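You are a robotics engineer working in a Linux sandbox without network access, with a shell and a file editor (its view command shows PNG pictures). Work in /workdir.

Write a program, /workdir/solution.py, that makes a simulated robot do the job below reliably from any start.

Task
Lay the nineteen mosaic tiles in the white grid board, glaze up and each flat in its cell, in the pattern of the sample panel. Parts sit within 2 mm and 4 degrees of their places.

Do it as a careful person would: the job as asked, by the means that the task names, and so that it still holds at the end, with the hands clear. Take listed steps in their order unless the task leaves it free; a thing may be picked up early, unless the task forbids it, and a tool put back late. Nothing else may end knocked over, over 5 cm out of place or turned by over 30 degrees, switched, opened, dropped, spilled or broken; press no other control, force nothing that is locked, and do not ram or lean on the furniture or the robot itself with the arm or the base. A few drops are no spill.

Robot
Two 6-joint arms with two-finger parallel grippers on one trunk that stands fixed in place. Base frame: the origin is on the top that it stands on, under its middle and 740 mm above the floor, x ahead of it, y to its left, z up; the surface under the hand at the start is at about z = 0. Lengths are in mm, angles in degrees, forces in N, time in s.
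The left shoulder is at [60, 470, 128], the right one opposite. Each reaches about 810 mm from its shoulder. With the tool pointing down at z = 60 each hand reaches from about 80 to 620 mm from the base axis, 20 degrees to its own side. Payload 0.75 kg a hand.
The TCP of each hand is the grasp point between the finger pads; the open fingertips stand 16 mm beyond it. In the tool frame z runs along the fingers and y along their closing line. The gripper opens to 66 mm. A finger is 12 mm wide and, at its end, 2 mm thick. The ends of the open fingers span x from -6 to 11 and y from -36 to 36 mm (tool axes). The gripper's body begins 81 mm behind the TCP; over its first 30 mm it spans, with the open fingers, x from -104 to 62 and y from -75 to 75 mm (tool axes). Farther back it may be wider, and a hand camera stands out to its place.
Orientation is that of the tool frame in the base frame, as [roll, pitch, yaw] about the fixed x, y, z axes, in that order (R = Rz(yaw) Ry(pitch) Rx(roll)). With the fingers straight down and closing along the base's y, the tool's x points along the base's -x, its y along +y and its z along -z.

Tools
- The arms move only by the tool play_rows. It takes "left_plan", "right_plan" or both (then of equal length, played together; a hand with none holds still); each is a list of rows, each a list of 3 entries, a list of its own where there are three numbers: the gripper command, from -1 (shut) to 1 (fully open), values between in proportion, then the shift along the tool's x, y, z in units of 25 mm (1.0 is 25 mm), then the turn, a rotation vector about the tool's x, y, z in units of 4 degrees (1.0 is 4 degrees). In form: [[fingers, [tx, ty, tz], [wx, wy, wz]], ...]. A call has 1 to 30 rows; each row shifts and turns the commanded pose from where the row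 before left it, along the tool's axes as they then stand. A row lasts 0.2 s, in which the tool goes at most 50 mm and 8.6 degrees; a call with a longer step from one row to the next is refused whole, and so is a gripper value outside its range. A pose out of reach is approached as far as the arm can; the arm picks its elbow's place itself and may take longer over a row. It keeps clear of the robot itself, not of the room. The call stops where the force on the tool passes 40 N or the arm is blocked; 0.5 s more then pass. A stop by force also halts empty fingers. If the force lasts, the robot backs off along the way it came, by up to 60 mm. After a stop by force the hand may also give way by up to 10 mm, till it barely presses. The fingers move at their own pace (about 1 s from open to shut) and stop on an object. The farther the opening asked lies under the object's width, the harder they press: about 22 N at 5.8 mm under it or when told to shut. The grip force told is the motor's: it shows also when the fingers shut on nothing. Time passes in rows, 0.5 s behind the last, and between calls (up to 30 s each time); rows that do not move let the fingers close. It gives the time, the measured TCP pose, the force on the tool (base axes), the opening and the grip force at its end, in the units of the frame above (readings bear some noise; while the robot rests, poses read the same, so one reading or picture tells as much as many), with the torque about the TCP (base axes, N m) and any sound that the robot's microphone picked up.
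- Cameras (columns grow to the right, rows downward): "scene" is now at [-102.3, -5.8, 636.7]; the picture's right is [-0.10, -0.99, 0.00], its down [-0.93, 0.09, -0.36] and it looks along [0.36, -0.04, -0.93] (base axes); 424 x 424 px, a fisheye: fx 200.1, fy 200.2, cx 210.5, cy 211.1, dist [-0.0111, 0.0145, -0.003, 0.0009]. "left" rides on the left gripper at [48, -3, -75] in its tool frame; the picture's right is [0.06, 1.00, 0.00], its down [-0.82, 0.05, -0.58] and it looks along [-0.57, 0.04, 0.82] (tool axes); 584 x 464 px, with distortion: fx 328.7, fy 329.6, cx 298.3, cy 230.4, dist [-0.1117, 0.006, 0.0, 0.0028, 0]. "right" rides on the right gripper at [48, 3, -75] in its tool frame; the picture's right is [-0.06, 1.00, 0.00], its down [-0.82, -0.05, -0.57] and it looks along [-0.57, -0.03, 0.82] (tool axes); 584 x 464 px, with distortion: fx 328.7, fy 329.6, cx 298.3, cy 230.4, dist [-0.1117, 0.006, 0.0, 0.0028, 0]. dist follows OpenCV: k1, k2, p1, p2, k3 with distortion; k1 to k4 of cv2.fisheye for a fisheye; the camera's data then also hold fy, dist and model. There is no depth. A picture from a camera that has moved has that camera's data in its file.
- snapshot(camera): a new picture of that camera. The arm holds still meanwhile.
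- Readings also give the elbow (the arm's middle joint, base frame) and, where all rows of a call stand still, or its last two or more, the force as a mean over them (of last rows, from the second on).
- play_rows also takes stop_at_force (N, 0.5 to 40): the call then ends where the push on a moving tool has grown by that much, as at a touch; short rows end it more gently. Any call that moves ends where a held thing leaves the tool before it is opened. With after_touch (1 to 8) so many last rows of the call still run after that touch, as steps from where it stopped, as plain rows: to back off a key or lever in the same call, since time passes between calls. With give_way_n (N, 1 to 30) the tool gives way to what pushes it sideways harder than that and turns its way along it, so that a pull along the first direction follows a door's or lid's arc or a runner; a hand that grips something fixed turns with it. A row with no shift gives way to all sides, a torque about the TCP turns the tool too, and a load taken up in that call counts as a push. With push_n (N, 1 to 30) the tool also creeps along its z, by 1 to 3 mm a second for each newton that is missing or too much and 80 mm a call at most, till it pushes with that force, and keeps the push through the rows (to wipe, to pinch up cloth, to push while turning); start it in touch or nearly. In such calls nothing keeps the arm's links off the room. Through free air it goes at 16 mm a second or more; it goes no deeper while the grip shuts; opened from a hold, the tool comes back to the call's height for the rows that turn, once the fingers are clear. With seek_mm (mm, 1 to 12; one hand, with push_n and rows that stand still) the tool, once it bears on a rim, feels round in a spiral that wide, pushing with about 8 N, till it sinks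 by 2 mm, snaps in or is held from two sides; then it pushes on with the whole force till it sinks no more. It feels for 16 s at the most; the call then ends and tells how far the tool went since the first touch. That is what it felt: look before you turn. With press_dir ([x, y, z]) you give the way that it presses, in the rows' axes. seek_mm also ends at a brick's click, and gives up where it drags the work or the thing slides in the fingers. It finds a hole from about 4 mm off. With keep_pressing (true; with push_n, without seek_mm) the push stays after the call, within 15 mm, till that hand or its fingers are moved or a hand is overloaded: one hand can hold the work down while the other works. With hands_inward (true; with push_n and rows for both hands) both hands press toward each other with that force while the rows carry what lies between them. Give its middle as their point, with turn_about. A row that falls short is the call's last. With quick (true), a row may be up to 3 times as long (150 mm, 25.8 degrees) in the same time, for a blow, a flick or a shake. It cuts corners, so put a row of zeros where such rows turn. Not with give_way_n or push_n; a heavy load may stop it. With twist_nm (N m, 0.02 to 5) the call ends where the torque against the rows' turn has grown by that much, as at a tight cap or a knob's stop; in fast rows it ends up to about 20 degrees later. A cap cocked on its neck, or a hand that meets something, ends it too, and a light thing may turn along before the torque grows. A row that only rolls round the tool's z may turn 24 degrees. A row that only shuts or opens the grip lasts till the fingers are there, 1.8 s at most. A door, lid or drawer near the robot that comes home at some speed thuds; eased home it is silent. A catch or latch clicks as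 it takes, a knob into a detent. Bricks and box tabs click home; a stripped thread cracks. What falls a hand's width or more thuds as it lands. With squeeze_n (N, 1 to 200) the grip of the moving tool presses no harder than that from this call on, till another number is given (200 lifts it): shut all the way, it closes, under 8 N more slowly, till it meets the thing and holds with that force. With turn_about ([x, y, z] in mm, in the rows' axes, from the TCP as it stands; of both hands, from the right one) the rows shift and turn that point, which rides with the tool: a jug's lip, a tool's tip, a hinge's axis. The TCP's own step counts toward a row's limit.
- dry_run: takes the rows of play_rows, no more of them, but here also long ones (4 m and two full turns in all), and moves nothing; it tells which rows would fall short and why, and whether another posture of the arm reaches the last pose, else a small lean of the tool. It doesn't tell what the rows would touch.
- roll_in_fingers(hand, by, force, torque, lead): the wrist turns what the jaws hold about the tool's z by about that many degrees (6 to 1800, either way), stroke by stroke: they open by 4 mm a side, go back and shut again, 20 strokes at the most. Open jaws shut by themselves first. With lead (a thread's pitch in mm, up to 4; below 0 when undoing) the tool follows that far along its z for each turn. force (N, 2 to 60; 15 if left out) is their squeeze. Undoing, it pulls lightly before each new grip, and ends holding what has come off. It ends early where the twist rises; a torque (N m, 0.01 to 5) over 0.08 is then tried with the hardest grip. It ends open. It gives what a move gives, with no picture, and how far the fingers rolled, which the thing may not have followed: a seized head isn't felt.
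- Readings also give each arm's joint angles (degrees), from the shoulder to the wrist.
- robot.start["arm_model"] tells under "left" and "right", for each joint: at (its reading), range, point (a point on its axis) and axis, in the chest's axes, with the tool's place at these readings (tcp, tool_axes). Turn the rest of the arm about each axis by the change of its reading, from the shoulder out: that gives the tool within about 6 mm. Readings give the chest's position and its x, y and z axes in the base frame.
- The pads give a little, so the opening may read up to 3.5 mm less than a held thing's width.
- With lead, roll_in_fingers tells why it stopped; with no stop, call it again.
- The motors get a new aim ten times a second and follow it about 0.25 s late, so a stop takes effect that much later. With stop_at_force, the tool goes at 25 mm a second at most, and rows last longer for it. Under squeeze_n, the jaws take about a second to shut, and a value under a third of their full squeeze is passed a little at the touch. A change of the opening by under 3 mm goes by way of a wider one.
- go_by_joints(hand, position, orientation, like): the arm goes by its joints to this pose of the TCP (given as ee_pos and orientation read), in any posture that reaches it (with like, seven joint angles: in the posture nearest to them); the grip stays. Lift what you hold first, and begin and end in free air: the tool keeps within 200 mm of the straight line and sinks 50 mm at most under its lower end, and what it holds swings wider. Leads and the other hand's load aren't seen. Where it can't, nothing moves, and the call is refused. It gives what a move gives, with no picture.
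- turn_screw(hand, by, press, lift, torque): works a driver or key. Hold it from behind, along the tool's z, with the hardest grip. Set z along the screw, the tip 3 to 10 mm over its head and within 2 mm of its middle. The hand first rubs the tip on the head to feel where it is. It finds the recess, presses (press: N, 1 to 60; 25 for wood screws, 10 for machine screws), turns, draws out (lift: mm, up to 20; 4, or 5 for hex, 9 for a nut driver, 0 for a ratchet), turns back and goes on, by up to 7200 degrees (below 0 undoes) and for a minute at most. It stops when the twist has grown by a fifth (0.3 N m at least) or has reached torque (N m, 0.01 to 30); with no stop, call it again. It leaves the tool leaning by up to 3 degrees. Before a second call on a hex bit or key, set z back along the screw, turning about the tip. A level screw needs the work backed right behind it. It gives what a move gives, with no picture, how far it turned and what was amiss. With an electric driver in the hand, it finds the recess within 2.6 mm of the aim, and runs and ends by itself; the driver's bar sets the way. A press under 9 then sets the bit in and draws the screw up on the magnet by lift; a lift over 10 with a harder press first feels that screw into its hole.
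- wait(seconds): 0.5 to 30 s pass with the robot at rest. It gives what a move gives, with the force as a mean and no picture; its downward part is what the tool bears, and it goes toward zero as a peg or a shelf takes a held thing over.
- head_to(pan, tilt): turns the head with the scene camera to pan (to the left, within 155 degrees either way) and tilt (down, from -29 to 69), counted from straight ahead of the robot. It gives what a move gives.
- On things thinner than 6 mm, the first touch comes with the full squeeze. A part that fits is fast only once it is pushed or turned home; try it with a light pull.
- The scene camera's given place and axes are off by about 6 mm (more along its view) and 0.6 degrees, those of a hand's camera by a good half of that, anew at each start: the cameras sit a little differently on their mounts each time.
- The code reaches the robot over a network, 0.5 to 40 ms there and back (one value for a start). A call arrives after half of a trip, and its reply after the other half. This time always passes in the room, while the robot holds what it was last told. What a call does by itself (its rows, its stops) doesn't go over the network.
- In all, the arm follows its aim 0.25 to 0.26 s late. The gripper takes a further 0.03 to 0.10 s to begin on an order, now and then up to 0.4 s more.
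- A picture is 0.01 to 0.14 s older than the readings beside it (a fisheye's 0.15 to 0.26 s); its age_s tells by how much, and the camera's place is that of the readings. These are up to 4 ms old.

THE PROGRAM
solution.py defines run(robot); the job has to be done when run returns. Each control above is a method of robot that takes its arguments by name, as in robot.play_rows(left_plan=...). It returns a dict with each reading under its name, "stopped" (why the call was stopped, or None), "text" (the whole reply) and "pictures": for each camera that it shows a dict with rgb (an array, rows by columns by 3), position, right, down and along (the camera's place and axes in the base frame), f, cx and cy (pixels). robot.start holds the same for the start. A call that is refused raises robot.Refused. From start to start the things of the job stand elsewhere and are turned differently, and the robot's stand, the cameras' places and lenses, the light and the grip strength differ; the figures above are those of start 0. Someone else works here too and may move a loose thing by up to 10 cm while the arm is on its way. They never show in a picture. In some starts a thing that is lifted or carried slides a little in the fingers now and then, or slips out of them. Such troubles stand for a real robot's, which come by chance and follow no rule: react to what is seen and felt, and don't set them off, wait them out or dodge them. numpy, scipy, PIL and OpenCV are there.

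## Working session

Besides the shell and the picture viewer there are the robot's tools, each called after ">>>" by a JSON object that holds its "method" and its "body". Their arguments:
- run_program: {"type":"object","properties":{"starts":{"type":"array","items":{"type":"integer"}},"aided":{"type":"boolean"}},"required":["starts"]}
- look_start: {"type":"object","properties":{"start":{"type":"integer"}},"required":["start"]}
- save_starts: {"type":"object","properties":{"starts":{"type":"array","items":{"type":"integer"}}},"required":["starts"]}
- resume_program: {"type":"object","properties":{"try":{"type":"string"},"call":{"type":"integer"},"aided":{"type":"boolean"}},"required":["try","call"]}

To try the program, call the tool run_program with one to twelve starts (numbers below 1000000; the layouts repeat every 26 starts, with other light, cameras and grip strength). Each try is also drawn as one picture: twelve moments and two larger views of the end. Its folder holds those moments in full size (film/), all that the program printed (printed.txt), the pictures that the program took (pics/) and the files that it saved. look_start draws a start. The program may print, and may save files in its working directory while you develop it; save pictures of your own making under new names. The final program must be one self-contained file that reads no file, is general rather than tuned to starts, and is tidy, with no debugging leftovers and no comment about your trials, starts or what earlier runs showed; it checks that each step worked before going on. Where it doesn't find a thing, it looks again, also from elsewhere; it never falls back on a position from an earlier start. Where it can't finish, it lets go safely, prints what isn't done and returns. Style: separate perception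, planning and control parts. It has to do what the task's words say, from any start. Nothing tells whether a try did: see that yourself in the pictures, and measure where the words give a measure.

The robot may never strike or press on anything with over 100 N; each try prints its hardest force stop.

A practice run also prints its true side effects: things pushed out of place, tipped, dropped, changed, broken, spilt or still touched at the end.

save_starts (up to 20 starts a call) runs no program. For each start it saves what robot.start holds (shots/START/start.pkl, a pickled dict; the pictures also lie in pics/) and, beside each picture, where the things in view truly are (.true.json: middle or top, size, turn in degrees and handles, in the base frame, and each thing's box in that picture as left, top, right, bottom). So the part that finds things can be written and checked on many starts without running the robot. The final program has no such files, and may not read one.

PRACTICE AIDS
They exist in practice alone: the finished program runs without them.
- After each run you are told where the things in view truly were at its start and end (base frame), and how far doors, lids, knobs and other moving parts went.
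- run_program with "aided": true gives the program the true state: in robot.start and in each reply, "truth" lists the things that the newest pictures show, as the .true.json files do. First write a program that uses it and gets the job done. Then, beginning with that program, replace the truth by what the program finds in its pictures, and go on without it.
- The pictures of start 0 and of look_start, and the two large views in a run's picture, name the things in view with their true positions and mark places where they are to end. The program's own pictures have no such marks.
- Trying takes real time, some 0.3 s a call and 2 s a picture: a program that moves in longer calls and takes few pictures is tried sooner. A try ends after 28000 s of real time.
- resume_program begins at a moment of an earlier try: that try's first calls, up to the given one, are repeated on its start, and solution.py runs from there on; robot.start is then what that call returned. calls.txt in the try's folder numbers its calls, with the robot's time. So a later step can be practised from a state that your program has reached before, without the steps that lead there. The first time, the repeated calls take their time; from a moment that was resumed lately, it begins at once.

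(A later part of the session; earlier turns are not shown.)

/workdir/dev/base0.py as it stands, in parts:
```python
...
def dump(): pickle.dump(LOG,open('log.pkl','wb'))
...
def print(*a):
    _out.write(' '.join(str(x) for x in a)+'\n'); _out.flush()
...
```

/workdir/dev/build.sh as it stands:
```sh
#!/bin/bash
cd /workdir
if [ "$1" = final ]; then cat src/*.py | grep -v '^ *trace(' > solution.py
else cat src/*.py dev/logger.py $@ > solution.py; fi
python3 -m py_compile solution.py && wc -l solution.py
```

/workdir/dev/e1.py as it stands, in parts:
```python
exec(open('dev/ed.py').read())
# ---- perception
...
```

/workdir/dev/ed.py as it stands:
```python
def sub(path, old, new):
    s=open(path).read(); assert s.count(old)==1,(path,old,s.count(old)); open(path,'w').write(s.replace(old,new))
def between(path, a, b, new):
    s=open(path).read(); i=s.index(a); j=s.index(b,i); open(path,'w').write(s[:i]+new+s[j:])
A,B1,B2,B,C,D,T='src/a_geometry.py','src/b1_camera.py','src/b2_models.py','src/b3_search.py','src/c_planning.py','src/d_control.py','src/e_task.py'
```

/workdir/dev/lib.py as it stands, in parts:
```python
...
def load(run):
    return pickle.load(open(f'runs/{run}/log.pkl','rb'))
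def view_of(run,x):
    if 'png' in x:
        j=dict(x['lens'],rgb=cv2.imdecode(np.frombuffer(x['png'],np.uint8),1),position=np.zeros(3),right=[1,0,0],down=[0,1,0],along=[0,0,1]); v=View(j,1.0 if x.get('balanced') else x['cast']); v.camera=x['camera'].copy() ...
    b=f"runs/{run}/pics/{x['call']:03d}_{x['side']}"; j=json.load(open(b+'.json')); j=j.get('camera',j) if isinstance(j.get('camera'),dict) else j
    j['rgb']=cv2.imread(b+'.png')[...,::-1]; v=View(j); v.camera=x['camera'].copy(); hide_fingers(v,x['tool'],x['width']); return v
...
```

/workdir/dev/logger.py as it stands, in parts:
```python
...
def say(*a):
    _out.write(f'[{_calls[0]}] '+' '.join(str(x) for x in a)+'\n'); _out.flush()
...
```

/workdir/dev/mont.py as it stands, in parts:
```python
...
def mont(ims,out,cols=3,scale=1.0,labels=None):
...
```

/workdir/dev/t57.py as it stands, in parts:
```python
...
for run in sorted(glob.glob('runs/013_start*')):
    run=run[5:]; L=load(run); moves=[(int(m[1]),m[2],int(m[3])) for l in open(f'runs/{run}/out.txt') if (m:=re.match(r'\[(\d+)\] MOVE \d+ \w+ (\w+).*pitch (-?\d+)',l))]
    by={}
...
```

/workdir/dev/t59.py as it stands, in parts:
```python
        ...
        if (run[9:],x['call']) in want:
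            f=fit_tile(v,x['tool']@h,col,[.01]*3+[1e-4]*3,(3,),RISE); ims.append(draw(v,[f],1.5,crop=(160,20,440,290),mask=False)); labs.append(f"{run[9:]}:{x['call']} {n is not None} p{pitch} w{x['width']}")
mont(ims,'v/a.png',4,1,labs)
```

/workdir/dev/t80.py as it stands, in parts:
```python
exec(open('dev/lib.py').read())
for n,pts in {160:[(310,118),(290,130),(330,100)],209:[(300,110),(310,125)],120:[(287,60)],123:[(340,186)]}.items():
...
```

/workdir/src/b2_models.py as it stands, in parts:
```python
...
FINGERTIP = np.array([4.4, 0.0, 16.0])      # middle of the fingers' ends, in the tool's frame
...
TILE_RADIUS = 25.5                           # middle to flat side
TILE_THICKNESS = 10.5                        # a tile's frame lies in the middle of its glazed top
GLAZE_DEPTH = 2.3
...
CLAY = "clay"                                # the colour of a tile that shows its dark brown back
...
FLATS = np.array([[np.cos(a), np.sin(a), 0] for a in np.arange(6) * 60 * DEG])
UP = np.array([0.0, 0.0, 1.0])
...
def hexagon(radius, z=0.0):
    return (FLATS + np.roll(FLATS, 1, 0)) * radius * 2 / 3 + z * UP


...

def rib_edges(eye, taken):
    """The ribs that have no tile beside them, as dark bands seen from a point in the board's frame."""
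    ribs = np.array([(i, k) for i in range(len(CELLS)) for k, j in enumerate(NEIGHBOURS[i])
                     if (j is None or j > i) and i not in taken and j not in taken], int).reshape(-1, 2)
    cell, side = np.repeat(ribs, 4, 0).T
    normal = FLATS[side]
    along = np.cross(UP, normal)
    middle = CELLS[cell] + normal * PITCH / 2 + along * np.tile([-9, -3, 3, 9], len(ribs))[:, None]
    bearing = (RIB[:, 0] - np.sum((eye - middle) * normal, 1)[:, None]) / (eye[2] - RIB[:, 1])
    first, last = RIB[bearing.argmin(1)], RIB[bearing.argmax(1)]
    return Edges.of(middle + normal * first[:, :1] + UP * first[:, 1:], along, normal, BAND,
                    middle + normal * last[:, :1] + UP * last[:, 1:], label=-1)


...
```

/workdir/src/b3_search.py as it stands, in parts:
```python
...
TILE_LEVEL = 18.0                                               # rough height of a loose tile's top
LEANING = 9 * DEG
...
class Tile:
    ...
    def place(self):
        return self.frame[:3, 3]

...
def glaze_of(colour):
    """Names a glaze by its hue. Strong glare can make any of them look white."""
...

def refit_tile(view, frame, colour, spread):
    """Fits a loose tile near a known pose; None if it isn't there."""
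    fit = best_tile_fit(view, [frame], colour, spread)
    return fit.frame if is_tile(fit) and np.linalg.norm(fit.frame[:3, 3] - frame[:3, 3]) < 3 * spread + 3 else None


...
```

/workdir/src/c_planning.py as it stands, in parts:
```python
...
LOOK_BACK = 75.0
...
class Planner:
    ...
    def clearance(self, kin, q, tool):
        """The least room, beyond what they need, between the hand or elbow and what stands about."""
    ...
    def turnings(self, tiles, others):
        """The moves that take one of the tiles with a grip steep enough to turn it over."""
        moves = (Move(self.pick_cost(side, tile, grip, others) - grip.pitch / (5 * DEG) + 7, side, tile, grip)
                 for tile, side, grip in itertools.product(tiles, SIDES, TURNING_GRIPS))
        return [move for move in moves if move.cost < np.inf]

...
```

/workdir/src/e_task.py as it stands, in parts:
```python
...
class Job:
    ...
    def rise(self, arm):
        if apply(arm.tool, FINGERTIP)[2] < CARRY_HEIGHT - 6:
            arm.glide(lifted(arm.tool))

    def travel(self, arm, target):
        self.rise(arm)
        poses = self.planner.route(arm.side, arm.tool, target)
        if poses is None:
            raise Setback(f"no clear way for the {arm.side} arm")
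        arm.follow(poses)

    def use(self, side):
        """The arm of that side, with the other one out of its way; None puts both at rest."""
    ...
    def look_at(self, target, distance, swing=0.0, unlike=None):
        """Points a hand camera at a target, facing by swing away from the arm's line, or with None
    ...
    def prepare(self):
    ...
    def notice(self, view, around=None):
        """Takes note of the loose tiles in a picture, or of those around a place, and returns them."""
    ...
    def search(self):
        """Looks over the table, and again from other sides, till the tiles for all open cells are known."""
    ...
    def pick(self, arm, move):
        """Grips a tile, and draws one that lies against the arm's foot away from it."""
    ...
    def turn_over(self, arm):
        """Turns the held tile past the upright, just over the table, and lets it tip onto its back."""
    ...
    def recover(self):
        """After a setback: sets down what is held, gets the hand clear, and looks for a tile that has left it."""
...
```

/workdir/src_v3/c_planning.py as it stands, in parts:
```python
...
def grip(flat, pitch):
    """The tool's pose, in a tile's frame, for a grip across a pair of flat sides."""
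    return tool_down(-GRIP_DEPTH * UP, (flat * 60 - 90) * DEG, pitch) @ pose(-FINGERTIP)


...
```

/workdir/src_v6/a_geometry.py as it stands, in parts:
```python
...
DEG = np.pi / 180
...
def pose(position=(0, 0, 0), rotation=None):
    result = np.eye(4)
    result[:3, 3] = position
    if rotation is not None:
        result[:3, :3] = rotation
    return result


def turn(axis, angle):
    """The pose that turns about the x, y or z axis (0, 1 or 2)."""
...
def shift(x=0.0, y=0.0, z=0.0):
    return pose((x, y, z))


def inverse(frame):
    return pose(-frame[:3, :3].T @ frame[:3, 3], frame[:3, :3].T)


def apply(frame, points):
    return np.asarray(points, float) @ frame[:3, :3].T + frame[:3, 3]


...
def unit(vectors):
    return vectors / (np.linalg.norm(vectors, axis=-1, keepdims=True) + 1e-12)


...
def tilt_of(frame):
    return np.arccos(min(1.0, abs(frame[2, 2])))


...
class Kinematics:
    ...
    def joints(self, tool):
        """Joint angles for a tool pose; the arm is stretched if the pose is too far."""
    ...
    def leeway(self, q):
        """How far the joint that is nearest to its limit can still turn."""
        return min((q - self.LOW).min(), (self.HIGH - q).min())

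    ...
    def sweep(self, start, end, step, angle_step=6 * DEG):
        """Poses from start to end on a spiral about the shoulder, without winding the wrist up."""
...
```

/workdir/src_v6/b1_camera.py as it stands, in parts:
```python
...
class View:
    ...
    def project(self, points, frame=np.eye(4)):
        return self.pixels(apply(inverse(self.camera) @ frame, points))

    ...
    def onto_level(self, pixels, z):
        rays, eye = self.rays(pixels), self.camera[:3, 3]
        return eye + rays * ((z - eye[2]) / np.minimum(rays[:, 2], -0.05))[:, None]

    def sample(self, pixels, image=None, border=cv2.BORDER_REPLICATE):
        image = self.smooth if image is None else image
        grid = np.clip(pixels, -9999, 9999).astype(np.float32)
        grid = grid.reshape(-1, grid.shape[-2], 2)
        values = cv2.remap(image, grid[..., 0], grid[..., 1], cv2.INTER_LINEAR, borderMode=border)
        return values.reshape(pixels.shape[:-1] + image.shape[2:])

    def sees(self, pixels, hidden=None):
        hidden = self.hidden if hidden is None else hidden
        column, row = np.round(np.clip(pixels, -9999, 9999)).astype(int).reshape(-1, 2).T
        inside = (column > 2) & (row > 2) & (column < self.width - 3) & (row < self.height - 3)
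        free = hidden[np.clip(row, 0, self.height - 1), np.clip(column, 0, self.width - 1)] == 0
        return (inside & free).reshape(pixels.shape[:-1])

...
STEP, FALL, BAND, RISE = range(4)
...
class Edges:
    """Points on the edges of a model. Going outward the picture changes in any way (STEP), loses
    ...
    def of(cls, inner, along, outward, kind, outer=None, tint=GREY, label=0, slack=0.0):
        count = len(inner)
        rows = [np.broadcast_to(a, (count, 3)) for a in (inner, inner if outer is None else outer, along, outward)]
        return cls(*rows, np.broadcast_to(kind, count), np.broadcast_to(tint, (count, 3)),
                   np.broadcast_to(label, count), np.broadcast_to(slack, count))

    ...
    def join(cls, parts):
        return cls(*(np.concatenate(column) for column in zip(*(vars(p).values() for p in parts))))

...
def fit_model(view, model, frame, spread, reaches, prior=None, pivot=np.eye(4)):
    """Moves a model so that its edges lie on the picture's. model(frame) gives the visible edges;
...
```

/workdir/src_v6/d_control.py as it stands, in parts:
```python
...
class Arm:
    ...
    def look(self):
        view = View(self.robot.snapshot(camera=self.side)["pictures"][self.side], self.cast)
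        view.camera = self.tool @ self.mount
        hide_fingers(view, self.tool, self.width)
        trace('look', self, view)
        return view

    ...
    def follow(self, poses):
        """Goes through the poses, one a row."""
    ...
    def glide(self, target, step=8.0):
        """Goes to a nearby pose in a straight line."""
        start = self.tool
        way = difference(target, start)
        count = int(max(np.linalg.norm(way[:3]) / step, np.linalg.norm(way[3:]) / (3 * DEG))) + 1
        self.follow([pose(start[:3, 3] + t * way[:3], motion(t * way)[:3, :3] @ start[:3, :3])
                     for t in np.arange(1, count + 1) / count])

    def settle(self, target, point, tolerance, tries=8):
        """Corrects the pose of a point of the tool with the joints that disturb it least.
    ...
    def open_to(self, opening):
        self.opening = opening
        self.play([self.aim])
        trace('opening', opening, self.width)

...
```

```bash
cd /workdir && cat > dev/exp11.py <<'EOF'
_rng=np.random.default_rng(int(time.time()))
def _truth_near(p):
    T=[x for x in (_truth[0] or []) if x['name']=='mosaic tile']
    return min(T,key=lambda x:np.linalg.norm(np.array(x['centre'][:2])-p[:2])) if T else None
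def _grab(self,colour,skip):
    for _ in range(4):
        c=[t for t in self.tiles if t.colour==colour and tilt_of(t.frame)<LEANING and all(np.linalg.norm(t.place[:2]-p[:2])>60 for p in skip)]
        moves=self.planner.turnings(c,self.obstacles)
        if not moves: return None
        m=min(moves,key=lambda m:m.cost); arm=self.use(m.side)
        try:
            self.travel(arm,m.tile.frame@m.grip.tool@shift(z=-LOOK_BACK)); self.notice(arm.look(),m.tile.place)
            m.grip=replace(m.grip,flat=int(np.argmax(FLATS@m.tile.frame[:3,:3].T@arm.tool[:3,1])))
            self.pick(arm,m); say('GRABBED',colour,m.side,round(m.grip.pitch/DEG),round(m.cost,1),m.tile.place); return arm
        except Setback as s:
            say('SETBACK exp',s); m.tile.setbacks.append(m.tile.frame@m.grip.tool); self.recover()
def _stand(self,arm):
    held=self.load.held; p=(arm.tool@held)[:3,3]; opts=[]
    for yaw,k in itertools.product(np.arange(0,360,10)*DEG,range(6)):
        f=pose(p+UP*(25.5-10.5+1.5))@turn(2,yaw)@turn(1,90*DEG)@shift(z=5.25)@turn(2,k*60*DEG); tool=f@inverse(held)
        kin=arm.kin; q=kin.joints(tool)
        if kin.leeway(q)>3*DEG: opts.append((-self.planner.clearance(kin,q,tool)+_rng.uniform(0,1),tool))
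    c,tool=min(opts,key=lambda o:o[0]); say('STAND clearance',-c)
    if -c<-22: tool=shift(z=c-22)@tool
    self.rise(arm); arm.glide(shift(z=30)@arm.tool)
    arm.follow(arm.kin.sweep(arm.tool,shift(z=60)@tool,20)); arm.glide(shift(z=3)@tool,6); arm.settle(tool,pose(FINGERTIP),(2.5,1.2,2*DEG,3*DEG),4)
    arm.open_to(66); self.load=None; arm.glide(tool@shift(z=-45)@shift(z=0) if False else shift(z=25)@tool@shift(z=-50),6); arm.glide(shift(z=50)@arm.tool)
    return p
def _survey(self,p,tag):
    for d,sw in ((240,0),(200,70*DEG),(260,-60*DEG)):
        v=self.look_at(np.r_[p[:2],TILE_LEVEL],d,sw)
    x=_truth_near(p); say('RESULT',tag,p,x and (x['centre'],x['tilt']))
    return np.array(x['centre'],float) if x else p
def _upset(self,flips,stands):
    places=[]; lff=Job.look_for_fallen; last=[None]
    Job.look_for_fallen=lambda s,p:last.__setitem__(0,p)
    for colour in flips:
        try:
            arm=_grab(self,colour,places)
            if arm is None: continue
            self.turn_over(arm); p=_survey(self,last[0],'flip'); places.append(p); self.tiles.append(Tile(pose(p+5*UP),CLAY,np.inf))
        except Setback as s: say('SETBACK exp',s); self.recover()
    for colour in stands:
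        try:
            arm=_grab(self,colour,places)
            if arm is None: continue
            p=_survey(self,_stand(self,arm),'stand'); places.append(p)
        except Setback as s: say('SETBACK exp',s); self.recover()
    Job.look_for_fallen=lff
    self.tiles=[t for t in self.tiles if t.colour!=CLAY]
    return places
EOF
cat > dev/exp12.py <<'EOF'
def work(self):
    global CARRY_HEIGHT
    self.prepare(); self.search()
    _upset(self,['white','green','blue','orange'],['white','green','blue'])
    CARRY_HEIGHT=80
    self.tiles=[]; self.missing=lambda: Counter(white=1); self.search()
Job.work=work
EOF
dev/build.sh dev/exp11.py dev/exp12.py
```

```text
2181 solution.py
```

>>> {"method": "run_program", "body": {"starts": [4,9,3,12], "aided": true}}

```text
start 4: the program ran to its end; ended at 943 s after 409 calls; force stops 0; side effects: none; picture: runs/022_start4/film.png
truly, at the start (base frame, mm): grid board middle [295.0, 75.0, 10.0], turned 176.0 degrees; mosaic tile middle [253.0, -411.0, 16.0], turned -3.0 degrees; mosaic tile middle [555.0, 420.0, 5.0], turned 171.0 degrees; mosaic tile middle [494.0, 331.0, 20.0], turned 153.0 degrees; mosaic tile middle [446.0, -399.0, 14.0], turned 63.0 degrees; mosaic tile middle [281.0, 329.0, 20.0], turned 80.0 degrees; mosaic tile middle [394.0, 491.0, 20.0], turned -91.0 degrees; mosaic tile middle [278.0, -261.0, 20.0], turned -91.0 degrees; mosaic tile middle [459.0, -298.0, 20.0], turned 69.0 degrees; mosaic tile middle [197.0, 308.0, 5.0], turned -93.0 degrees; mosaic tile middle [488.0, -175.0, 20.0], turned -52.0 degrees; mosaic tile middle [502.0, 594.0, 5.0], turned 174.0 degrees; mosaic tile middle [149.0, -198.0, 20.0], turned 107.0 degrees; mosaic tile middle [353.0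, -388.0, 20.0], turned -80.0 degrees; mosaic tile middle [352.0, -253.0, 20.0], turned -168.0 degrees; mosaic tile middle [377.0, 585.0, 5.0], turned -179.0 degrees
truly, at the end (base frame, mm): grid board middle [295.0, 75.0, 10.0], turned 176.0 degrees; mosaic tile middle [253.0, -411.0, 16.0], turned -3.0 degrees; mosaic tile middle [555.0, 420.0, 5.0], turned 171.0 degrees; mosaic tile middle [494.0, 331.0, 20.0], turned 153.0 degrees; mosaic tile middle [446.0, -399.0, 14.0], turned 62.0 degrees; mosaic tile middle [281.0, 325.0, 41.0], turned -1.0 degrees; mosaic tile middle [375.0, 423.0, 20.0], turned -5.0 degrees; mosaic tile middle [281.0, -263.0, 41.0], turned 179.0 degrees; mosaic tile middle [460.0, -298.0, 41.0], turned -19.0 degrees; mosaic tile middle [197.0, 308.0, 5.0], turned -93.0 degrees; mosaic tile middle [370.0, -440.0, 5.0], turned 57.0 degrees; mosaic tile middle [502.0, 594.0, 5.0], turned 174.0 degrees; mosaic tile middle [149.0, -198.0, 20.0], turned 107.0 degrees; mosaic tile middle [224.0, -109.0, 13.0], turned 96.0 degrees; mosaic tile middle [352.0, -252.0, 20.0], turned -168.0 degrees; mosaic tile middle [377.0, 585.0, 5.0], turned -179.0 degrees
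Not done: 19 tiles aren't laid, 0 aren't checked.

start 9: the program ran to its end; ended at 965 s after 424 calls; force stops 0; side effects: none; picture: runs/022_start9/film.png
truly, at the start (base frame, mm): grid board middle [363.0, 96.0, 10.0], turned -90.0 degrees; mosaic tile middle [222.0, -164.0, 5.0], turned -13.0 degrees; mosaic tile middle [471.0, 333.0, 20.0], turned 86.0 degrees; mosaic tile middle [188.0, -336.0, 5.0], turned 159.0 degrees; mosaic tile middle [256.0, 601.0, 5.0], turned -109.0 degrees; mosaic tile middle [285.0, 416.0, 20.0], turned -84.0 degrees; mosaic tile middle [574.0, -338.0, 20.0], turned 6.0 degrees; mosaic tile middle [327.0, -141.0, 20.0], turned 66.0 degrees; mosaic tile middle [202.0, 409.0, 5.0], turned -4.0 degrees; mosaic tile middle [397.0, -301.0, 20.0], turned -157.0 degrees; mosaic tile middle [366.0, 315.0, 20.0], turned -39.0 degrees; mosaic tile middle [350.0, -403.0, 5.0], turned -126.0 degrees; mosaic tile middle [441.0, -402.0, 5.0], turned 162.0 degrees; mosaic tile middle [441.0, -168.0, 20.0], turned 8.0 degrees; mosaic tile middle [258.0, 488.0, 20.0], turned -81.0 degrees; mosaic tile middle [530.0, -134.0, 20.0], turned 167.0 degrees
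truly, at the end (base frame, mm): grid board middle [363.0, 96.0, 10.0], turned -90.0 degrees; mosaic tile middle [222.0, -164.0, 5.0], turned -13.0 degrees; mosaic tile middle [513.0, 548.0, 17.0], turned 125.0 degrees; mosaic tile middle [470.0, 334.0, 41.0], turned 9.0 degrees; mosaic tile middle [188.0, -336.0, 5.0], turned 159.0 degrees; mosaic tile middle [256.0, 601.0, 5.0], turned -109.0 degrees; mosaic tile middle [149.0, 22.0, 5.0], turned -30.0 degrees; mosaic tile middle [575.0, -338.0, 41.0], turned -142.0 degrees; mosaic tile middle [149.0, -112.0, 5.0], turned -114.0 degrees; mosaic tile middle [202.0, 409.0, 5.0], turned -4.0 degrees; mosaic tile middle [309.0, -295.0, 20.0], turned 93.0 degrees; mosaic tile middle [366.0, 315.0, 41.0], turned 168.0 degrees; mosaic tile middle [350.0, -403.0, 5.0], turned -126.0 degrees; mosaic tile middle [441.0, -402.0, 5.0], turned 162.0 degrees; mosaic tile middle [441.0, -168.0, 20.0], turned 8.0 degrees; mosaic tile middle [257.0, 488.0, 20.0], turned -80.0 degrees
Not done: 19 tiles aren't laid, 0 aren't checked.

start 3: the program ran to its end; ended at 967 s after 424 calls; force stops 0; side effects: none; picture: runs/022_start3/film.png
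truly, at the start (base frame, mm): grid board middle [303.0, 81.0, 10.0], turned 91.0 degrees; mosaic tile middle [186.0, -360.0, 19.0], turned -130.0 degrees; mosaic tile middle [491.0, 329.0, 5.0], turned -157.0 degrees; mosaic tile middle [325.0, -139.0, 20.0], turned -97.0 degrees; mosaic tile middle [272.0, 304.0, 20.0], turned -175.0 degrees; mosaic tile middle [286.0, -221.0, 20.0], turned 133.0 degrees; mosaic tile middle [397.0, -396.0, 5.0], turned 57.0 degrees; mosaic tile middle [205.0, 426.0, 20.0], turned 27.0 degrees; mosaic tile middle [506.0, -341.0, 20.0], turned 177.0 degrees; mosaic tile middle [152.0, -149.0, 5.0], turned 27.0 degrees; mosaic tile middle [276.0, -308.0, 20.0], turned 91.0 degrees; mosaic tile middle [445.0, -252.0, 20.0], turned 121.0 degrees; mosaic tile middle [284.0, -413.0, 5.0], turned 82.0 degrees; mosaic tile middle [403.0, 292.0, 20.0], turned -111.0 degrees; mosaic tile middle [372.0, 414.0, 20.0], turned 86.0 degrees; mosaic tile middle [495.0, -151.0, 20.0], turned 105.0 degrees
truly, at the end (base frame, mm): grid board middle [303.0, 81.0, 10.0], turned 91.0 degrees; mosaic tile middle [175.0, -357.0, 14.0], turned -118.0 degrees; mosaic tile middle [466.0, 526.0, 16.0], turned 118.0 degrees; mosaic tile middle [491.0, 329.0, 5.0], turned -157.0 degrees; mosaic tile middle [325.0, -139.0, 20.0], turned -97.0 degrees; mosaic tile middle [271.0, 306.0, 41.0], turned -120.0 degrees; mosaic tile middle [313.0, 393.0, 20.0], turned 27.0 degrees; mosaic tile middle [287.0, -221.0, 20.0], turned 133.0 degrees; mosaic tile middle [397.0, -396.0, 5.0], turned 57.0 degrees; mosaic tile middle [205.0, 426.0, 20.0], turned 27.0 degrees; mosaic tile middle [477.0, -437.0, 5.0], turned 58.0 degrees; mosaic tile middle [282.0, 594.0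, 5.0], turned -168.0 degrees; mosaic tile middle [152.0, -149.0, 5.0], turned 27.0 degrees; mosaic tile middle [280.0, -309.0, 41.0], turned 69.0 degrees; mosaic tile middle [446.0, -251.0, 20.0], turned 121.0 degrees; mosaic tile middle [516.0, 416.0, 5.0], turned 18.0 degrees
Not done: 19 tiles aren't laid, 0 aren't checked.

start 12: the program ran to its end; ended at 853 s after 389 calls; force stops 0; side effects: none; picture: runs/022_start12/film.png
truly, at the start (base frame, mm): grid board middle [333.0, 99.0, 10.0], turned -95.0 degrees; mosaic tile middle [405.0, -411.0, 5.0], turned 88.0 degrees; mosaic tile middle [483.0, 475.0, 20.0], turned -169.0 degrees; mosaic tile middle [395.0, 332.0, 20.0], turned 162.0 degrees; mosaic tile middle [258.0, -304.0, 20.0], turned 93.0 degrees; mosaic tile middle [304.0, 600.0, 5.0], turned 121.0 degrees; mosaic tile middle [395.0, 502.0, 20.0], turned 47.0 degrees; mosaic tile middle [601.0, -182.0, 14.0], turned 167.0 degrees; mosaic tile middle [330.0, -391.0, 16.0], turned -176.0 degrees; mosaic tile middle [192.0, 317.0, 5.0], turned -1.0 degrees; mosaic tile middle [481.0, -152.0, 20.0], turned -39.0 degrees; mosaic tile middle [524.0, 564.0, 13.0], turned -26.0 degrees; mosaic tile middle [243.0, -388.0, 15.0], turned -101.0 degrees; mosaic tile middle [438.0, -337.0, 20.0], turned -99.0 degrees; mosaic tile middle [384.0, -161.0, 20.0], turned -55.0 degrees; mosaic tile middle [406.0, 592.0, 5.0], turned 40.0 degrees
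truly, at the end (base frame, mm): grid board middle [333.0, 99.0, 10.0], turned -95.0 degrees; mosaic tile middle [405.0, -411.0, 5.0], turned 88.0 degrees; mosaic tile middle [484.0, 475.0, 41.0], turned 150.0 degrees; mosaic tile middle [413.0, 305.0, 20.0], turned 151.0 degrees; mosaic tile middle [258.0, -304.0, 20.0], turned 93.0 degrees; mosaic tile middle [304.0, 600.0, 5.0], turned 121.0 degrees; mosaic tile middle [360.0, 424.0, 20.0], turned -5.0 degrees; mosaic tile middle [601.0, -182.0, 14.0], turned 167.0 degrees; mosaic tile middle [330.0, -391.0, 16.0], turned -176.0 degrees; mosaic tile middle [192.0, 317.0, 5.0], turned -1.0 degrees; mosaic tile middle [424.0, -294.0, 20.0], turned -87.0 degrees; mosaic tile middle [524.0, 564.0, 13.0], turned -25.0 degrees; mosaic tile middle [243.0, -388.0, 15.0], turned -101.0 degrees; mosaic tile middle [108.0, -163.0, 5.0], turned 38.0 degrees; mosaic tile middle [385.0, -160.0, 41.0], turned 170.0 degrees; mosaic tile middle [406.0, 592.0, 5.0], turned 40.0 degrees
Not done: 19 tiles aren't laid, 0 aren't checked.
```

```bash
cd /workdir && grep -h -E "GRABBED|TURNED|RESULT|STAND|SETBACK|CRASH" runs/022_start*/out.txt | cut -c1-150; rm -f v/a.png; python3 - <<'EOF'
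exec(open('dev/lib.py').read())
import re
ims=[];labs=[]
for run in ('022_start4','022_start9','022_start12'):
    L=load(run)
    for l in open(f'runs/{run}/out.txt'):
        if 'RESULT' in l and len(ims)<20:
            c=int(l[1:l.index(']')]); x=[x for x in L['looks'] if x['call']<=c][-3+len(ims)%3]
            ims.append(view_of(run,x).rgb[...,::-1].clip(0,255).astype(np.uint8)); labs.append(f"{run[9:]}:{x['call']}")
mont(ims,'v/a.png',5,0.43,labs)
EOF
```

```text
[57] GRABBED white left 35 2.9 [394.4 502.6  25.8]
[62] TURNED [364.4 453.5  60. ] 80 [ -39.    18.9  120.9   55.9   93.  -143.2]
[68] RESULT flip [364.4 453.5  60. ] ([360.0, 424.0, 20.0], 180)
[76] GRABBED green left 35 4.5 [395.  332.9  25.1]
[81] TURNED [426.8 331.9  60. ] 60 [ -50.2   27.1  105.1   62.7   91.  -133.9]
[87] RESULT flip [426.8 331.9  60. ] ([413.0, 305.0, 20.0], 180)
[96] GRABBED blue right 35 3.5 [ 442.3 -335.    23.5]
[102] TURNED [ 143.7 -160.    60. ] 0 [111.   16.2 124.3 -62.7  88.6 145.2]
[110] RESULT flip [ 143.7 -160.    60. ] ([108.0, -163.0, 5.0], 180)
[117] GRABBED orange right 35 3.8 [ 482.4 -149.2   22.3]
[123] TURNED [ 413.2 -268.1   60. ] 120 [   3.6   33.1   93.5   57.5   99.4 -132.7]
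[129] RESULT flip [ 413.2 -268.1   60. ] ([424.0, -294.0, 20.0], 180)
[137] GRABBED white right 35 3.2 [ 387.1 -158.2   24.7]
[137] STAND clearance 10.96066843232582
[153] RESULT stand [ 387.1 -158.    25.1] ([385.0, -160.0, 41.0], 90)
[162] GRABBED green right 35 4.7 [ 548.1 -305.7   23.3]
[162] STAND clearance 10.007748126209037
[178] RESULT stand [ 549.  -307.    24.1] ([424.0, -294.0, 20.0], 180)
[187] GRABBED blue left 35 4.1 [482.8 476.2  25.9]
[187] STAND clearance 11.891283010931923
[201] RESULT stand [483.2 477.   26. ] ([484.0, 475.0, 41.0], 90)
[68] GRABBED white left 35 3.0 [349.9 496.8  26. ]
[74] TURNED [297.2 368.1  60. ] -120 [ 12.   18.3 121.2 -44.7  98.8 154.5]
[80] RESULT flip [297.2 368.1  60. ] ([313.0, 393.0, 20.0], 180)
[88] GRABBED green left 35 3.4 [402.  292.5  25.5]
[93] TURNED [368.8 331.9  60. ] 60 [ -56.7   22.4  114.1   58.    92.7 -138. ]
[99] RESULT flip [368.8 331.9  60. ] ([313.0, 393.0, 20.0], 180)
[106] GRABBED blue left 35 3.3 [370.2 414.3  26.3]
[111] TURNED [422.4 453.5  60. ] 80 [ -33.5   24.2  110.4   60.4   91.5 -135.4]
[117] RESULT flip [422.4 453.5  60. ] ([465.0, 526.0, 16.0], 26)
[123] SETBACK exp a tile can't be made out from close by
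[131] GRABBED orange right 35 2.9 [ 471.1 -316.4   25.4]
[137] TURNED [ 475.6 -473.5   60. ] -100 [ 23.2  39.3  82.5 -54.5 105.7 131.5]
[144] RESULT flip [ 475.6 -473.5   60. ] ([477.0, -437.0, 5.0], 180)
[153] GRABBED white left 35 3.0 [270.8 305.4  26.1]
[153] STAND clearance 12.07422520901581
[168] RESULT stand [271.7 309.   26.2] ([271.0, 306.0, 41.0], 90)
[178] GRABBED green right 35 3.5 [ 497.2 -149.4   26. ]
[178] STAND clearance 13.216997140828695
[192] RESULT stand [ 496.4 -146.7   27.4] ([446.0, -251.0, 20.0], 0)
[200] GRABBED blue right 35 3.4 [ 277.7 -308.5   25.5]
[200] STAND clearance 12.197635596203773
[215] RESULT stand [ 280.3 -310.    26.3] ([280.0, -309.0, 41.0], 90)
[67] GRABBED white left 35 2.9 [380.2 492.   26.6]
[72] TURNED [364.4 453.5  60. ] 80 [ -38.7   18.8  120.9   55.4   89.1 -143.9]
[78] RESULT flip [364.4 453.5  60. ] ([375.0, 423.0, 20.0], 180)
[87] GRABBED green right 35 3.5 [ 345.7 -162.9   23.6]
[93] TURNED [ 235.5 -151.2   60. ] 140 [  29.9   23.1  113.1   61.2   87.3 -140.7]
[99] RESULT flip [ 235.5 -151.2   60. ] ([149.0, -198.0, 20.0], 0)
[106] GRABBED blue right 35 3.3 [ 345.6 -386.7   24.5]
[111] TURNED [ 235.5 -151.2   60. ] 140 [  29.7   23.3  112.7   61.1   87.7 -140.7]
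[117] RESULT flip [ 235.5 -151.2   60. ] ([224.0, -109.0, 13.0], 162)
[124] GRABBED orange right 35 3.4 [ 479.  -171.5   24.1]
[129] TURNED [ 359.6 -473.5   60. ] -100 [ 30.5  24.3 111.  -48.4  99.7 145.5]
[135] RESULT flip [ 359.6 -473.5   60. ] ([370.0, -440.0, 5.0], 180)
[144] GRABBED white left 35 3.2 [267.8 329.8  25.8]
[144] STAND clearance 11.919148360595129
[157] RESULT stand [269. 329.  26.] ([281.0, 325.0, 41.0], 90)
[166] GRABBED green right 35 3.5 [ 451.5 -296.5   24.5]
[166] STAND clearance 11.586342121296603
[180] RESULT stand [ 453.9 -295.8   25.8] ([460.0, -298.0, 41.0], 90)
[187] GRABBED blue right 35 3.6 [ 269.8 -260.1   24.6]
[187] STAND clearance 10.9827316907081
[198] SETBACK exp the right arm was stopped: out of reach
[65] GRABBED white left 35 2.5 [279.8 418.2  25.6]
[70] TURNED [116.3  20.   60. ] 180 [-62.8  44.9  71.9 -53.6 104.4 125.9]
[77] RESULT flip [116.3  20.   60. ] ([149.0, 22.0, 5.0], 180)
[86] GRABBED green right 35 3.8 [ 327.1 -137.9   25.3]
[92] TURNED [117.1 -95.3  60. ] 160 [  52.5   24.8  110.    58.4   89.6 -136.3]
[98] RESULT flip [117.1 -95.3  60. ] ([149.0, -112.0, 5.0], 180)
[107] GRABBED blue left 35 3.7 [470.7 450.1  27. ]
[112] TURNED [364.4 453.5  60. ] 80 [ -41.2   18.8  121.2   60.6   90.8 -145.6]
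[118] RESULT flip [364.4 453.5  60. ] ([257.0, 488.0, 20.0], 0)
[127] GRABBED orange right 35 3.3 [ 396.8 -297.7   25.9]
[133] TURNED [ 297.2 -268.1   60. ] 120 [   6.2   18.1  122.5   53.8   90.5 -143.4]
[139] RESULT flip [ 297.2 -268.1   60. ] ([309.0, -295.0, 20.0], 180)
[148] GRABBED white left 35 3.5 [361.1 316.9  25.3]
[148] STAND clearance 12.098337524614573
[163] RESULT stand [362.2 316.5  26.2] ([366.0, 315.0, 41.0], 90)
[170] GRABBED green left 35 4.0 [465.9 336.3  26. ]
[170] STAND clearance 12.93666246141782
[184] RESULT stand [465.9 335.9  27.1] ([470.0, 334.0, 41.0], 90)
[193] GRABBED blue right 35 3.7 [ 575.3 -336.3   25.8]
[193] STAND clearance 12.587365160747852
[211] RESULT stand [ 575.5 -335.9   26.7] ([575.0, -338.0, 41.0], 90)
```

View /workdir/v/a.png

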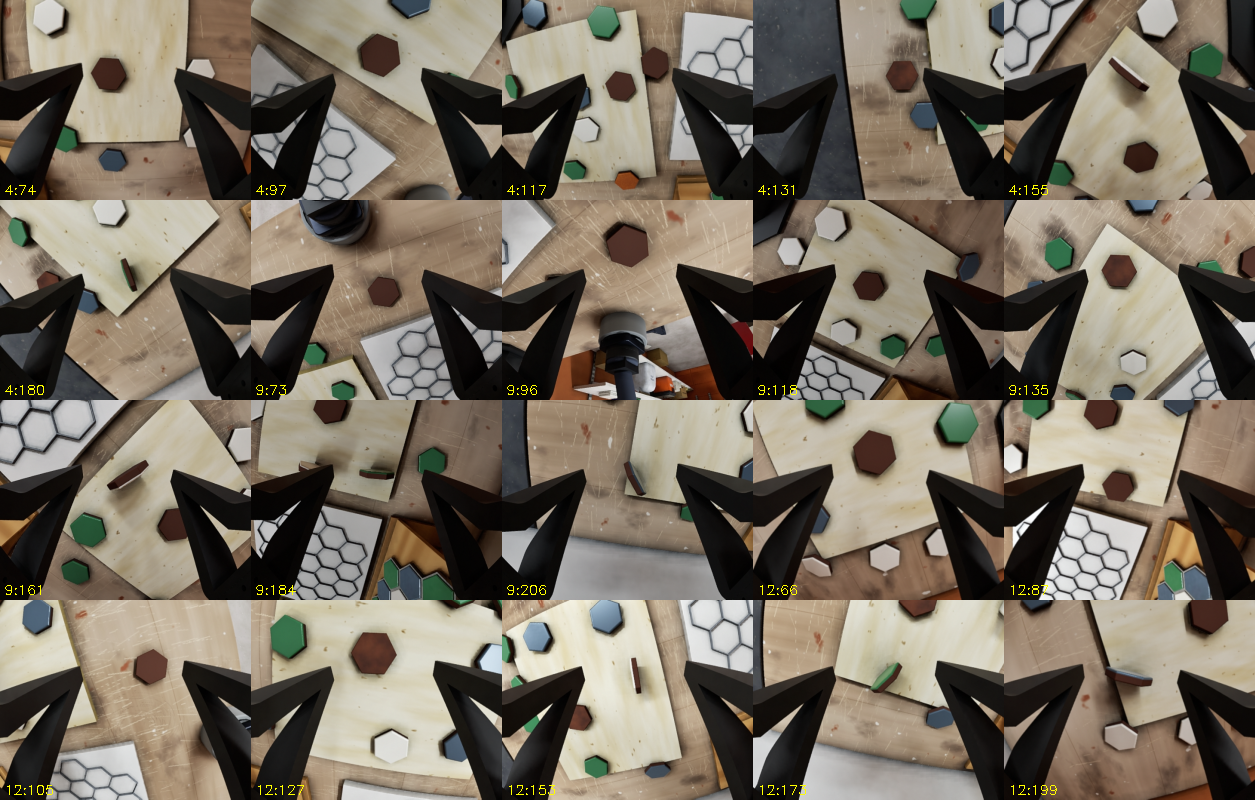

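```bash
cd /workdir && cat > dev/e2.py <<'EOF'
exec(open('dev/ed.py').read())
sub(B2,'''def rib_edges(eye, taken):''','''def clay_edges(eye):
    """The border of a tile's brown sides and back, as seen from any point in its frame."""
    parts, facing = [], FLATS @ eye > TILE_RADIUS
    for k, (flat, corner) in enumerate(zip(FLATS, hexagon(TILE_RADIUS))):
        along = np.cross(UP, flat)
        rim = flat * TILE_RADIUS + np.outer(np.linspace(-11, 11, 5), along)
        if facing[k]:
            parts.append(Edges.of(rim - GLAZE_DEPTH * UP, along, UP, RISE))
        if facing[k] != (eye[2] < -TILE_THICKNESS):
            parts.append(Edges.of(rim - TILE_THICKNESS * UP, along, -UP if facing[k] else flat, RISE))
        if facing[k] != facing[k - 1]:
            parts.append(Edges.of(corner - np.outer((4.4, 6.4, 8.4), UP), UP, corner, RISE, label=1))
    return Edges.join(parts)


def rib_edges(eye, taken):''')
sub(B,'''def refit_tile(''','''def dark_patches(view):
    """Middles, in pixels, of patches as dark, as brown and about as large as the sides of a standing tile."""
    red, green, _ = np.moveaxis(view.smooth, 2, 0)
    dark = (red < 0.6 * np.median(red[view.hidden == 0])) & (red > 1.3 * green) & (view.hidden == 0)
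    _, _, stats, middles = cv2.connectedComponentsWithStats(cv2.morphologyEx(dark.astype(np.uint8), cv2.MORPH_OPEN, np.ones((4, 4))))
    for (*_, area), middle in zip(stats[1:], middles[1:]):
        distance = np.linalg.norm(view.onto_level([middle], 40)[0] - view.camera[:3, 3])
        if distance < 450 and 200 < area * (distance / view.focal[0]) ** 2 < 3000:
            yield middle


def fit_standing(view, middle):
    """The pose of a tile that stands on its edge, with its brown parts around a pixel; or None."""
    def model(frame):
        edges = clay_edges(apply(inverse(frame), view.camera[:3, 3]))
        return edges[view.sees(view.project(edges.inner, frame))]

    place, fits = view.onto_level([middle], 40)[0], []
    scale = view.focal[0] / np.linalg.norm(place - view.camera[:3, 3])
    for yaw in np.arange(0, 360, 15) * DEG:
        frame = pose(place) @ turn(2, yaw) @ turn(1, 90 * DEG)
        frame = frame @ pose(-clay_edges(apply(inverse(frame), view.camera[:3, 3])).inner.mean(0))
        fits.append(fit_model(view, model, frame, [10, 8, 8, 0.2, 0.1, 0.02], np.geomspace(max(6 * scale, 5), 3, 4)))
    fit = max(fits, key=lambda fit: fit.score)
    ends = fit.support[fit.edges.label == 1]
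    inside = view.project(fit.edges.inner - 3 * unit(fit.edges.outward), fit.frame)
    brown = glaze_of(np.median(view.sample(inside), 0)) == CLAY if len(inside) else False
    trace('standing', fit, ends, brown)
    return fit.frame if fit.score > 0.75 and len(ends) == 6 and ends.mean() > 0.5 and brown and 15 < fit.frame[2, 3] < 60 else None


def refit_tile(''')
EOF
python3 dev/e2.py && cat > dev/t81.py <<'EOF'
exec(open('dev/lib.py').read())
import re
last=[None]
def trace(tag,*a):
    if tag=='standing': last[0]=a
out=[]; t0=time.time()
for run in sys.argv[1:]:
    L=load(run); st=[]; fl=[]
    for l in open(f'runs/{run}/out.txt'):
        m=re.match(r'\[(\d+)\] RESULT (\w+) \[([^\]]*)\]',l)
        if m: (st if m[2]=='stand' else fl).append((int(m[1])-8,np.array(m[3].split(),float)))
    for x in L['looks']:
        if x['opening']==0: continue
        v=view_of(run,x); got=[]
        for m in dark_patches(v):
            f=fit_standing(v,m); fit,ends,brown=last[0]
            d=[np.linalg.norm(fit.frame[:2,3]-p[:2]) for c,p in st if c<=x['call']]
            k=int(np.argmin(d)) if d and min(d)<30 else -1
            eye=apply(inverse(fit.frame),v.camera[:3,3]); got.append(k)
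            out.append(dict(run=run,call=x['call'],k=k,ok=f is not None,score=fit.score,ends=ends.mean() if len(ends)==6 else -1,brown=brown,frame=fit.frame,obl=np.degrees(np.arcsin((eye[2]+5)/np.linalg.norm(eye))),d=np.linalg.norm(eye),fit=fit))
        for k,(c,p) in enumerate(st):
            q=np.r_[p[:2],p[2]+15]
            if c<=x['call'] and k not in got and v.sees(v.project(q+np.r_[np.eye(3),-np.eye(3)]*28)).all() and np.linalg.norm(q-v.camera[:3,3])<420 and apply(inverse(v.camera),q)[2]>50:
                out.append(dict(run=run,call=x['call'],k=k,ok=False,score=0,ends=-2,brown=False,frame=pose(q),obl=0,d=np.linalg.norm(q-v.camera[:3,3]),fit=None))
print(time.time()-t0)
pickle.dump([{k:w for k,w in o.items() if k!='fit'} for o in out],open('dev/st.pkl','wb'))
for o in sorted(out,key=lambda o:(o['run'],o['k'],o['call'])):
    if o['k']>=0 or o['ok']:
        f=o['frame']; print(o['run'][9:],o['call'],o['k'],int(o['ok']),f"{o['score']:.2f} {o['ends']:.2f} {int(o['brown'])}",f[:3,3].round().astype(int),'n',round(np.degrees(np.arctan2(f[1,2],f[0,2]))),'tilt',round(np.degrees(np.arccos(f[2,2]))),'obl',round(o['obl']),'d',round(o['d']))
print('others',sum(o['k']<0 for o in out),np.percentile([o['score'] for o in out if o['k']<0],[50,90,99,100]))
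EOF
python3 dev/t81.py 022_start4 022_start9
```

```text
470.5328619480133
4 201 -1 1 0.97 0.99 1 [ 272 -256   35] n 89 tilt 92 obl -6 d 309
4 229 -1 1 0.95 0.97 1 [ 273 -258   35] n 86 tilt 95 obl -3 d 330
4 284 -1 1 0.92 0.98 1 [ 269 -259   36] n 93 tilt 96 obl -3 d 282
4 350 -1 1 0.95 1.00 1 [ 271 -255   37] n 89 tilt 92 obl -6 d 245
4 360 -1 1 0.82 0.52 1 [ 268 -260   26] n 91 tilt 91 obl 8 d 269
4 362 -1 1 0.85 0.98 1 [ 273 -271   36] n -93 tilt 87 obl -4 d 274
4 153 0 0 0.89 0.49 1 [266 327  19] n -179 tilt 91 obl 4 d 239
4 155 0 1 0.86 0.71 1 [263 326  34] n -180 tilt 90 obl 4 d 181
4 157 0 1 0.95 0.98 1 [276 325  35] n 0 tilt 89 obl 0 d 242
4 207 0 0 0.97 0.99 0 [264 323  31] n -180 tilt 89 obl -2 d 309
4 211 0 0 0.96 0.91 0 [265 319  32] n 179 tilt 90 obl 0 d 359
4 215 0 0 0.55 -1.00 1 [283 332  13] n 165 tilt 95 obl 18 d 382
4 250 0 0 0.00 -2.00 0 [269 329  41] n 0 tilt 0 obl 0 d 353
4 260 0 1 0.93 0.94 1 [262 327  33] n -180 tilt 90 obl -15 d 265
4 312 0 0 0.39 -1.00 0 [280 314  40] n 66 tilt 83 obl -16 d 322
4 316 0 0 0.90 -1.00 1 [262 324  34] n 179 tilt 91 obl -18 d 257
4 318 0 0 0.75 -1.00 1 [266 328  22] n -178 tilt 87 obl 14 d 260
4 320 0 0 0.64 0.61 1 [280 321  17] n -179 tilt 86 obl 37 d 319
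4 330 0 1 0.87 0.63 1 [264 329  34] n -178 tilt 89 obl 11 d 305
4 340 0 0 0.95 0.99 0 [263 325  34] n 180 tilt 89 obl -5 d 245
4 382 0 0 0.87 0.58 1 [269 312  11] n -179 tilt 90 obl 9 d 303
4 386 0 1 0.96 0.97 1 [257 328  31] n -180 tilt 92 obl -42 d 330
4 388 0 0 0.51 -1.00 0 [283 332  41] n -97 tilt 88 obl -13 d 410
4 176 1 1 0.94 0.96 1 [ 450 -301   35] n -109 tilt 89 obl 4 d 229
4 178 1 1 0.92 0.90 1 [ 450 -301   36] n -109 tilt 89 obl 7 d 188
4 180 1 0 0.97 0.99 0 [ 450 -301   37] n -108 tilt 92 obl -6 d 248
4 219 1 1 0.91 0.97 1 [ 450 -301   33] n -109 tilt 88 obl 12 d 293
4 223 1 0 0.91 -1.00 0 [ 451 -292   22] n -110 tilt 87 obl 32 d 340
4 225 1 0 0.94 0.93 0 [ 453 -299   30] n -109 tilt 89 obl 20 d 341
4 227 1 0 0.97 0.99 0 [ 450 -303   34] n -109 tilt 92 obl -5 d 314
4 229 1 0 0.88 -1.00 1 [ 463 -288   31] n 75 tilt 87 obl -3 d 443
4 272 1 1 0.92 0.93 1 [ 451 -300   34] n -109 tilt 89 obl 19 d 262
4 274 1 0 0.86 0.93 0 [ 447 -297   34] n -113 tilt 92 obl 8 d 325
4 284 1 0 0.97 0.98 0 [ 450 -303   35] n -109 tilt 92 obl -10 d 258
4 297 1 0 0.47 -1.00 0 [ 449 -293   34] n -95 tilt 95 obl 3 d 364
4 348 1 0 0.96 -1.00 0 [ 450 -304   34] n -109 tilt 92 obl -26 d 284
4 350 1 0 0.89 0.95 0 [ 457 -287   37] n 74 tilt 86 obl -4 d 305
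4 352 1 1 0.82 0.69 1 [ 453 -293   29] n -113 tilt 89 obl 34 d 299
4 356 1 1 0.89 0.96 1 [ 449 -299   35] n -109 tilt 88 obl 20 d 262
4 358 1 1 0.95 0.99 1 [ 449 -302   35] n -109 tilt 92 obl -11 d 243
4 360 1 0 0.95 0.99 0 [ 451 -303   36] n -108 tilt 92 obl -9 d 286
9 313 -1 1 0.75 0.89 1 [ 172 -108   35] n 168 tilt 91 obl -38 d 300
9 387 -1 1 0.81 0.72 1 [500 502  45] n -178 tilt 90 obl -4 d 246
9 159 0 1 0.97 0.98 1 [359 311  37] n -101 tilt 89 obl 0 d 223
9 161 0 1 0.98 0.99 1 [362 323  38] n 79 tilt 89 obl -5 d 184
9 163 0 0 0.89 0.49 1 [364 322  20] n 80 tilt 90 obl 5 d 261
9 167 0 0 0.32 -1.00 0 [373 334  34] n 91 tilt 91 obl 7 d 150
9 180 0 0 0.78 -1.00 1 [361 321  23] n 81 tilt 87 obl 12 d 249
9 180 0 0 0.50 -1.00 0 [373 334  30] n 79 tilt 97 obl 0 d 239
9 182 0 0 0.86 -1.00 1 [352 321  26] n 79 tilt 90 obl 6 d 220
9 221 0 1 0.99 0.99 1 [365 326  35] n 79 tilt 89 obl -19 d 358
9 225 0 1 0.90 0.89 1 [362 322  31] n 79 tilt 89 obl 6 d 309
9 231 0 0 0.39 -1.00 0 [360 338  43] n -68 tilt 90 obl -39 d 388
9 233 0 0 0.82 0.96 0 [362 308  35] n -105 tilt 84 obl 0 d 384
9 235 0 0 0.73 -1.00 0 [361 320  42] n 95 tilt 90 obl -20 d 390
9 275 0 0 0.45 0.52 1 [375 295  22] n 70 tilt 89 obl 28 d 330
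9 275 0 0 0.41 0.78 0 [363 338  42] n -10 tilt 94 obl -23 d 287
9 279 0 0 0.76 -1.00 1 [360 316  31] n -100 tilt 90 obl 26 d 276
9 329 0 0 0.91 -1.00 1 [362 318  26] n 77 tilt 92 obl 9 d 261
9 331 0 1 0.97 0.99 1 [362 312  35] n -96 tilt 97 obl -4 d 283
9 333 0 1 0.98 0.99 1 [366 324  35] n 80 tilt 89 obl -5 d 356
9 351 0 1 0.91 0.72 1 [364 323  30] n 79 tilt 90 obl 2 d 260
9 353 0 0 0.58 -1.00 0 [367 322  33] n 84 tilt 94 obl -24 d 318
9 385 0 0 0.40 0.17 0 [384 335  40] n 108 tilt 90 obl -6 d 279
9 385 0 1 0.86 0.80 1 [358 324  34] n 77 tilt 87 obl 15 d 299
9 401 0 1 0.87 0.62 1 [373 314  23] n 82 tilt 88 obl 24 d 328
9 405 0 1 0.97 0.96 1 [359 312  37] n -101 tilt 91 obl 1 d 268
9 180 1 0 0.57 0.79 0 [481 337  23] n -70 tilt 94 obl -7 d 238
9 182 1 0 0.00 -2.00 0 [466 336  42] n 0 tilt 0 obl 0 d 179
9 184 1 1 0.85 0.99 1 [467 331  37] n -79 tilt 88 obl -4 d 244
9 221 1 0 0.93 -1.00 0 [469 348  34] n 100 tilt 91 obl -11 d 417
9 225 1 0 0.87 0.97 0 [466 330  37] n -81 tilt 88 obl -4 d 328
9 227 1 0 0.86 -1.00 1 [465 337  27] n 102 tilt 89 obl 23 d 310
9 233 1 0 0.70 0.88 0 [474 326  32] n -89 tilt 84 obl -5 d 451
9 267 1 1 0.98 0.99 1 [464 346  39] n 100 tilt 91 obl -18 d 317
9 277 1 1 0.84 0.94 1 [464 340  35] n 100 tilt 88 obl 22 d 257
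9 319 1 0 0.63 -1.00 1 [472 345  41] n 99 tilt 91 obl -17 d 223
9 321 1 0 0.93 0.99 0 [466 329  38] n -80 tilt 90 obl -4 d 250
9 327 1 1 0.85 0.92 1 [465 340  37] n 101 tilt 88 obl 35 d 289
9 329 1 1 0.86 0.77 1 [467 342  33] n 101 tilt 89 obl 13 d 280
9 331 1 1 0.92 0.99 1 [469 332  37] n -80 tilt 89 obl -4 d 348
9 333 1 0 0.76 -1.00 0 [459 342  34] n 89 tilt 92 obl -3 d 430
9 349 1 1 0.81 0.62 1 [477 330  24] n 104 tilt 88 obl 40 d 367
9 385 1 0 0.89 0.99 0 [466 333  38] n -81 tilt 94 obl -4 d 248
9 401 1 0 0.61 0.55 0 [484 335  22] n 105 tilt 87 obl 32 d 383
9 405 1 1 0.97 1.00 1 [465 346  39] n 100 tilt 91 obl -14 d 245
9 206 2 1 0.91 0.97 1 [ 572 -329   39] n 131 tilt 88 obl 9 d 220
9 208 2 1 0.93 0.99 1 [ 572 -331   40] n 129 tilt 92 obl -6 d 180
9 211 2 1 0.89 0.93 1 [ 574 -330   37] n 129 tilt 89 obl 18 d 240
9 213 2 1 0.87 0.96 1 [ 574 -328   35] n 129 tilt 90 obl 10 d 328
9 239 2 1 0.91 0.79 1 [ 582 -334   31] n 130 tilt 89 obl 39 d 360
9 243 2 1 0.89 0.79 1 [ 581 -326   27] n 130 tilt 88 obl 23 d 406
9 249 2 1 0.91 0.92 1 [ 577 -331   36] n 130 tilt 88 obl 34 d 303
9 292 2 1 0.98 0.98 1 [ 570 -327   41] n 128 tilt 91 obl -9 d 301
9 294 2 1 0.99 0.99 1 [ 570 -326   39] n 129 tilt 91 obl -24 d 325
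9 296 2 0 0.92 -1.00 1 [ 578 -331   26] n 130 tilt 89 obl 12 d 232
9 302 2 0 0.85 0.90 0 [ 576 -328   35] n 121 tilt 100 obl -4 d 313
9 365 2 0 0.93 -1.00 1 [ 584 -323   31] n 130 tilt 88 obl 23 d 397
9 371 2 1 0.95 0.99 1 [ 572 -328   40] n 128 tilt 93 obl -4 d 247
9 373 2 1 0.91 0.95 1 [ 574 -330   37] n 130 tilt 89 obl 22 d 233
9 375 2 0 0.53 0.85 0 [ 584 -348   20] n 108 tilt 90 obl 34 d 251
9 413 2 1 0.83 0.59 1 [ 594 -332   22] n 133 tilt 89 obl 39 d 367
others 942 [0.45 0.72 0.94 0.99]
```

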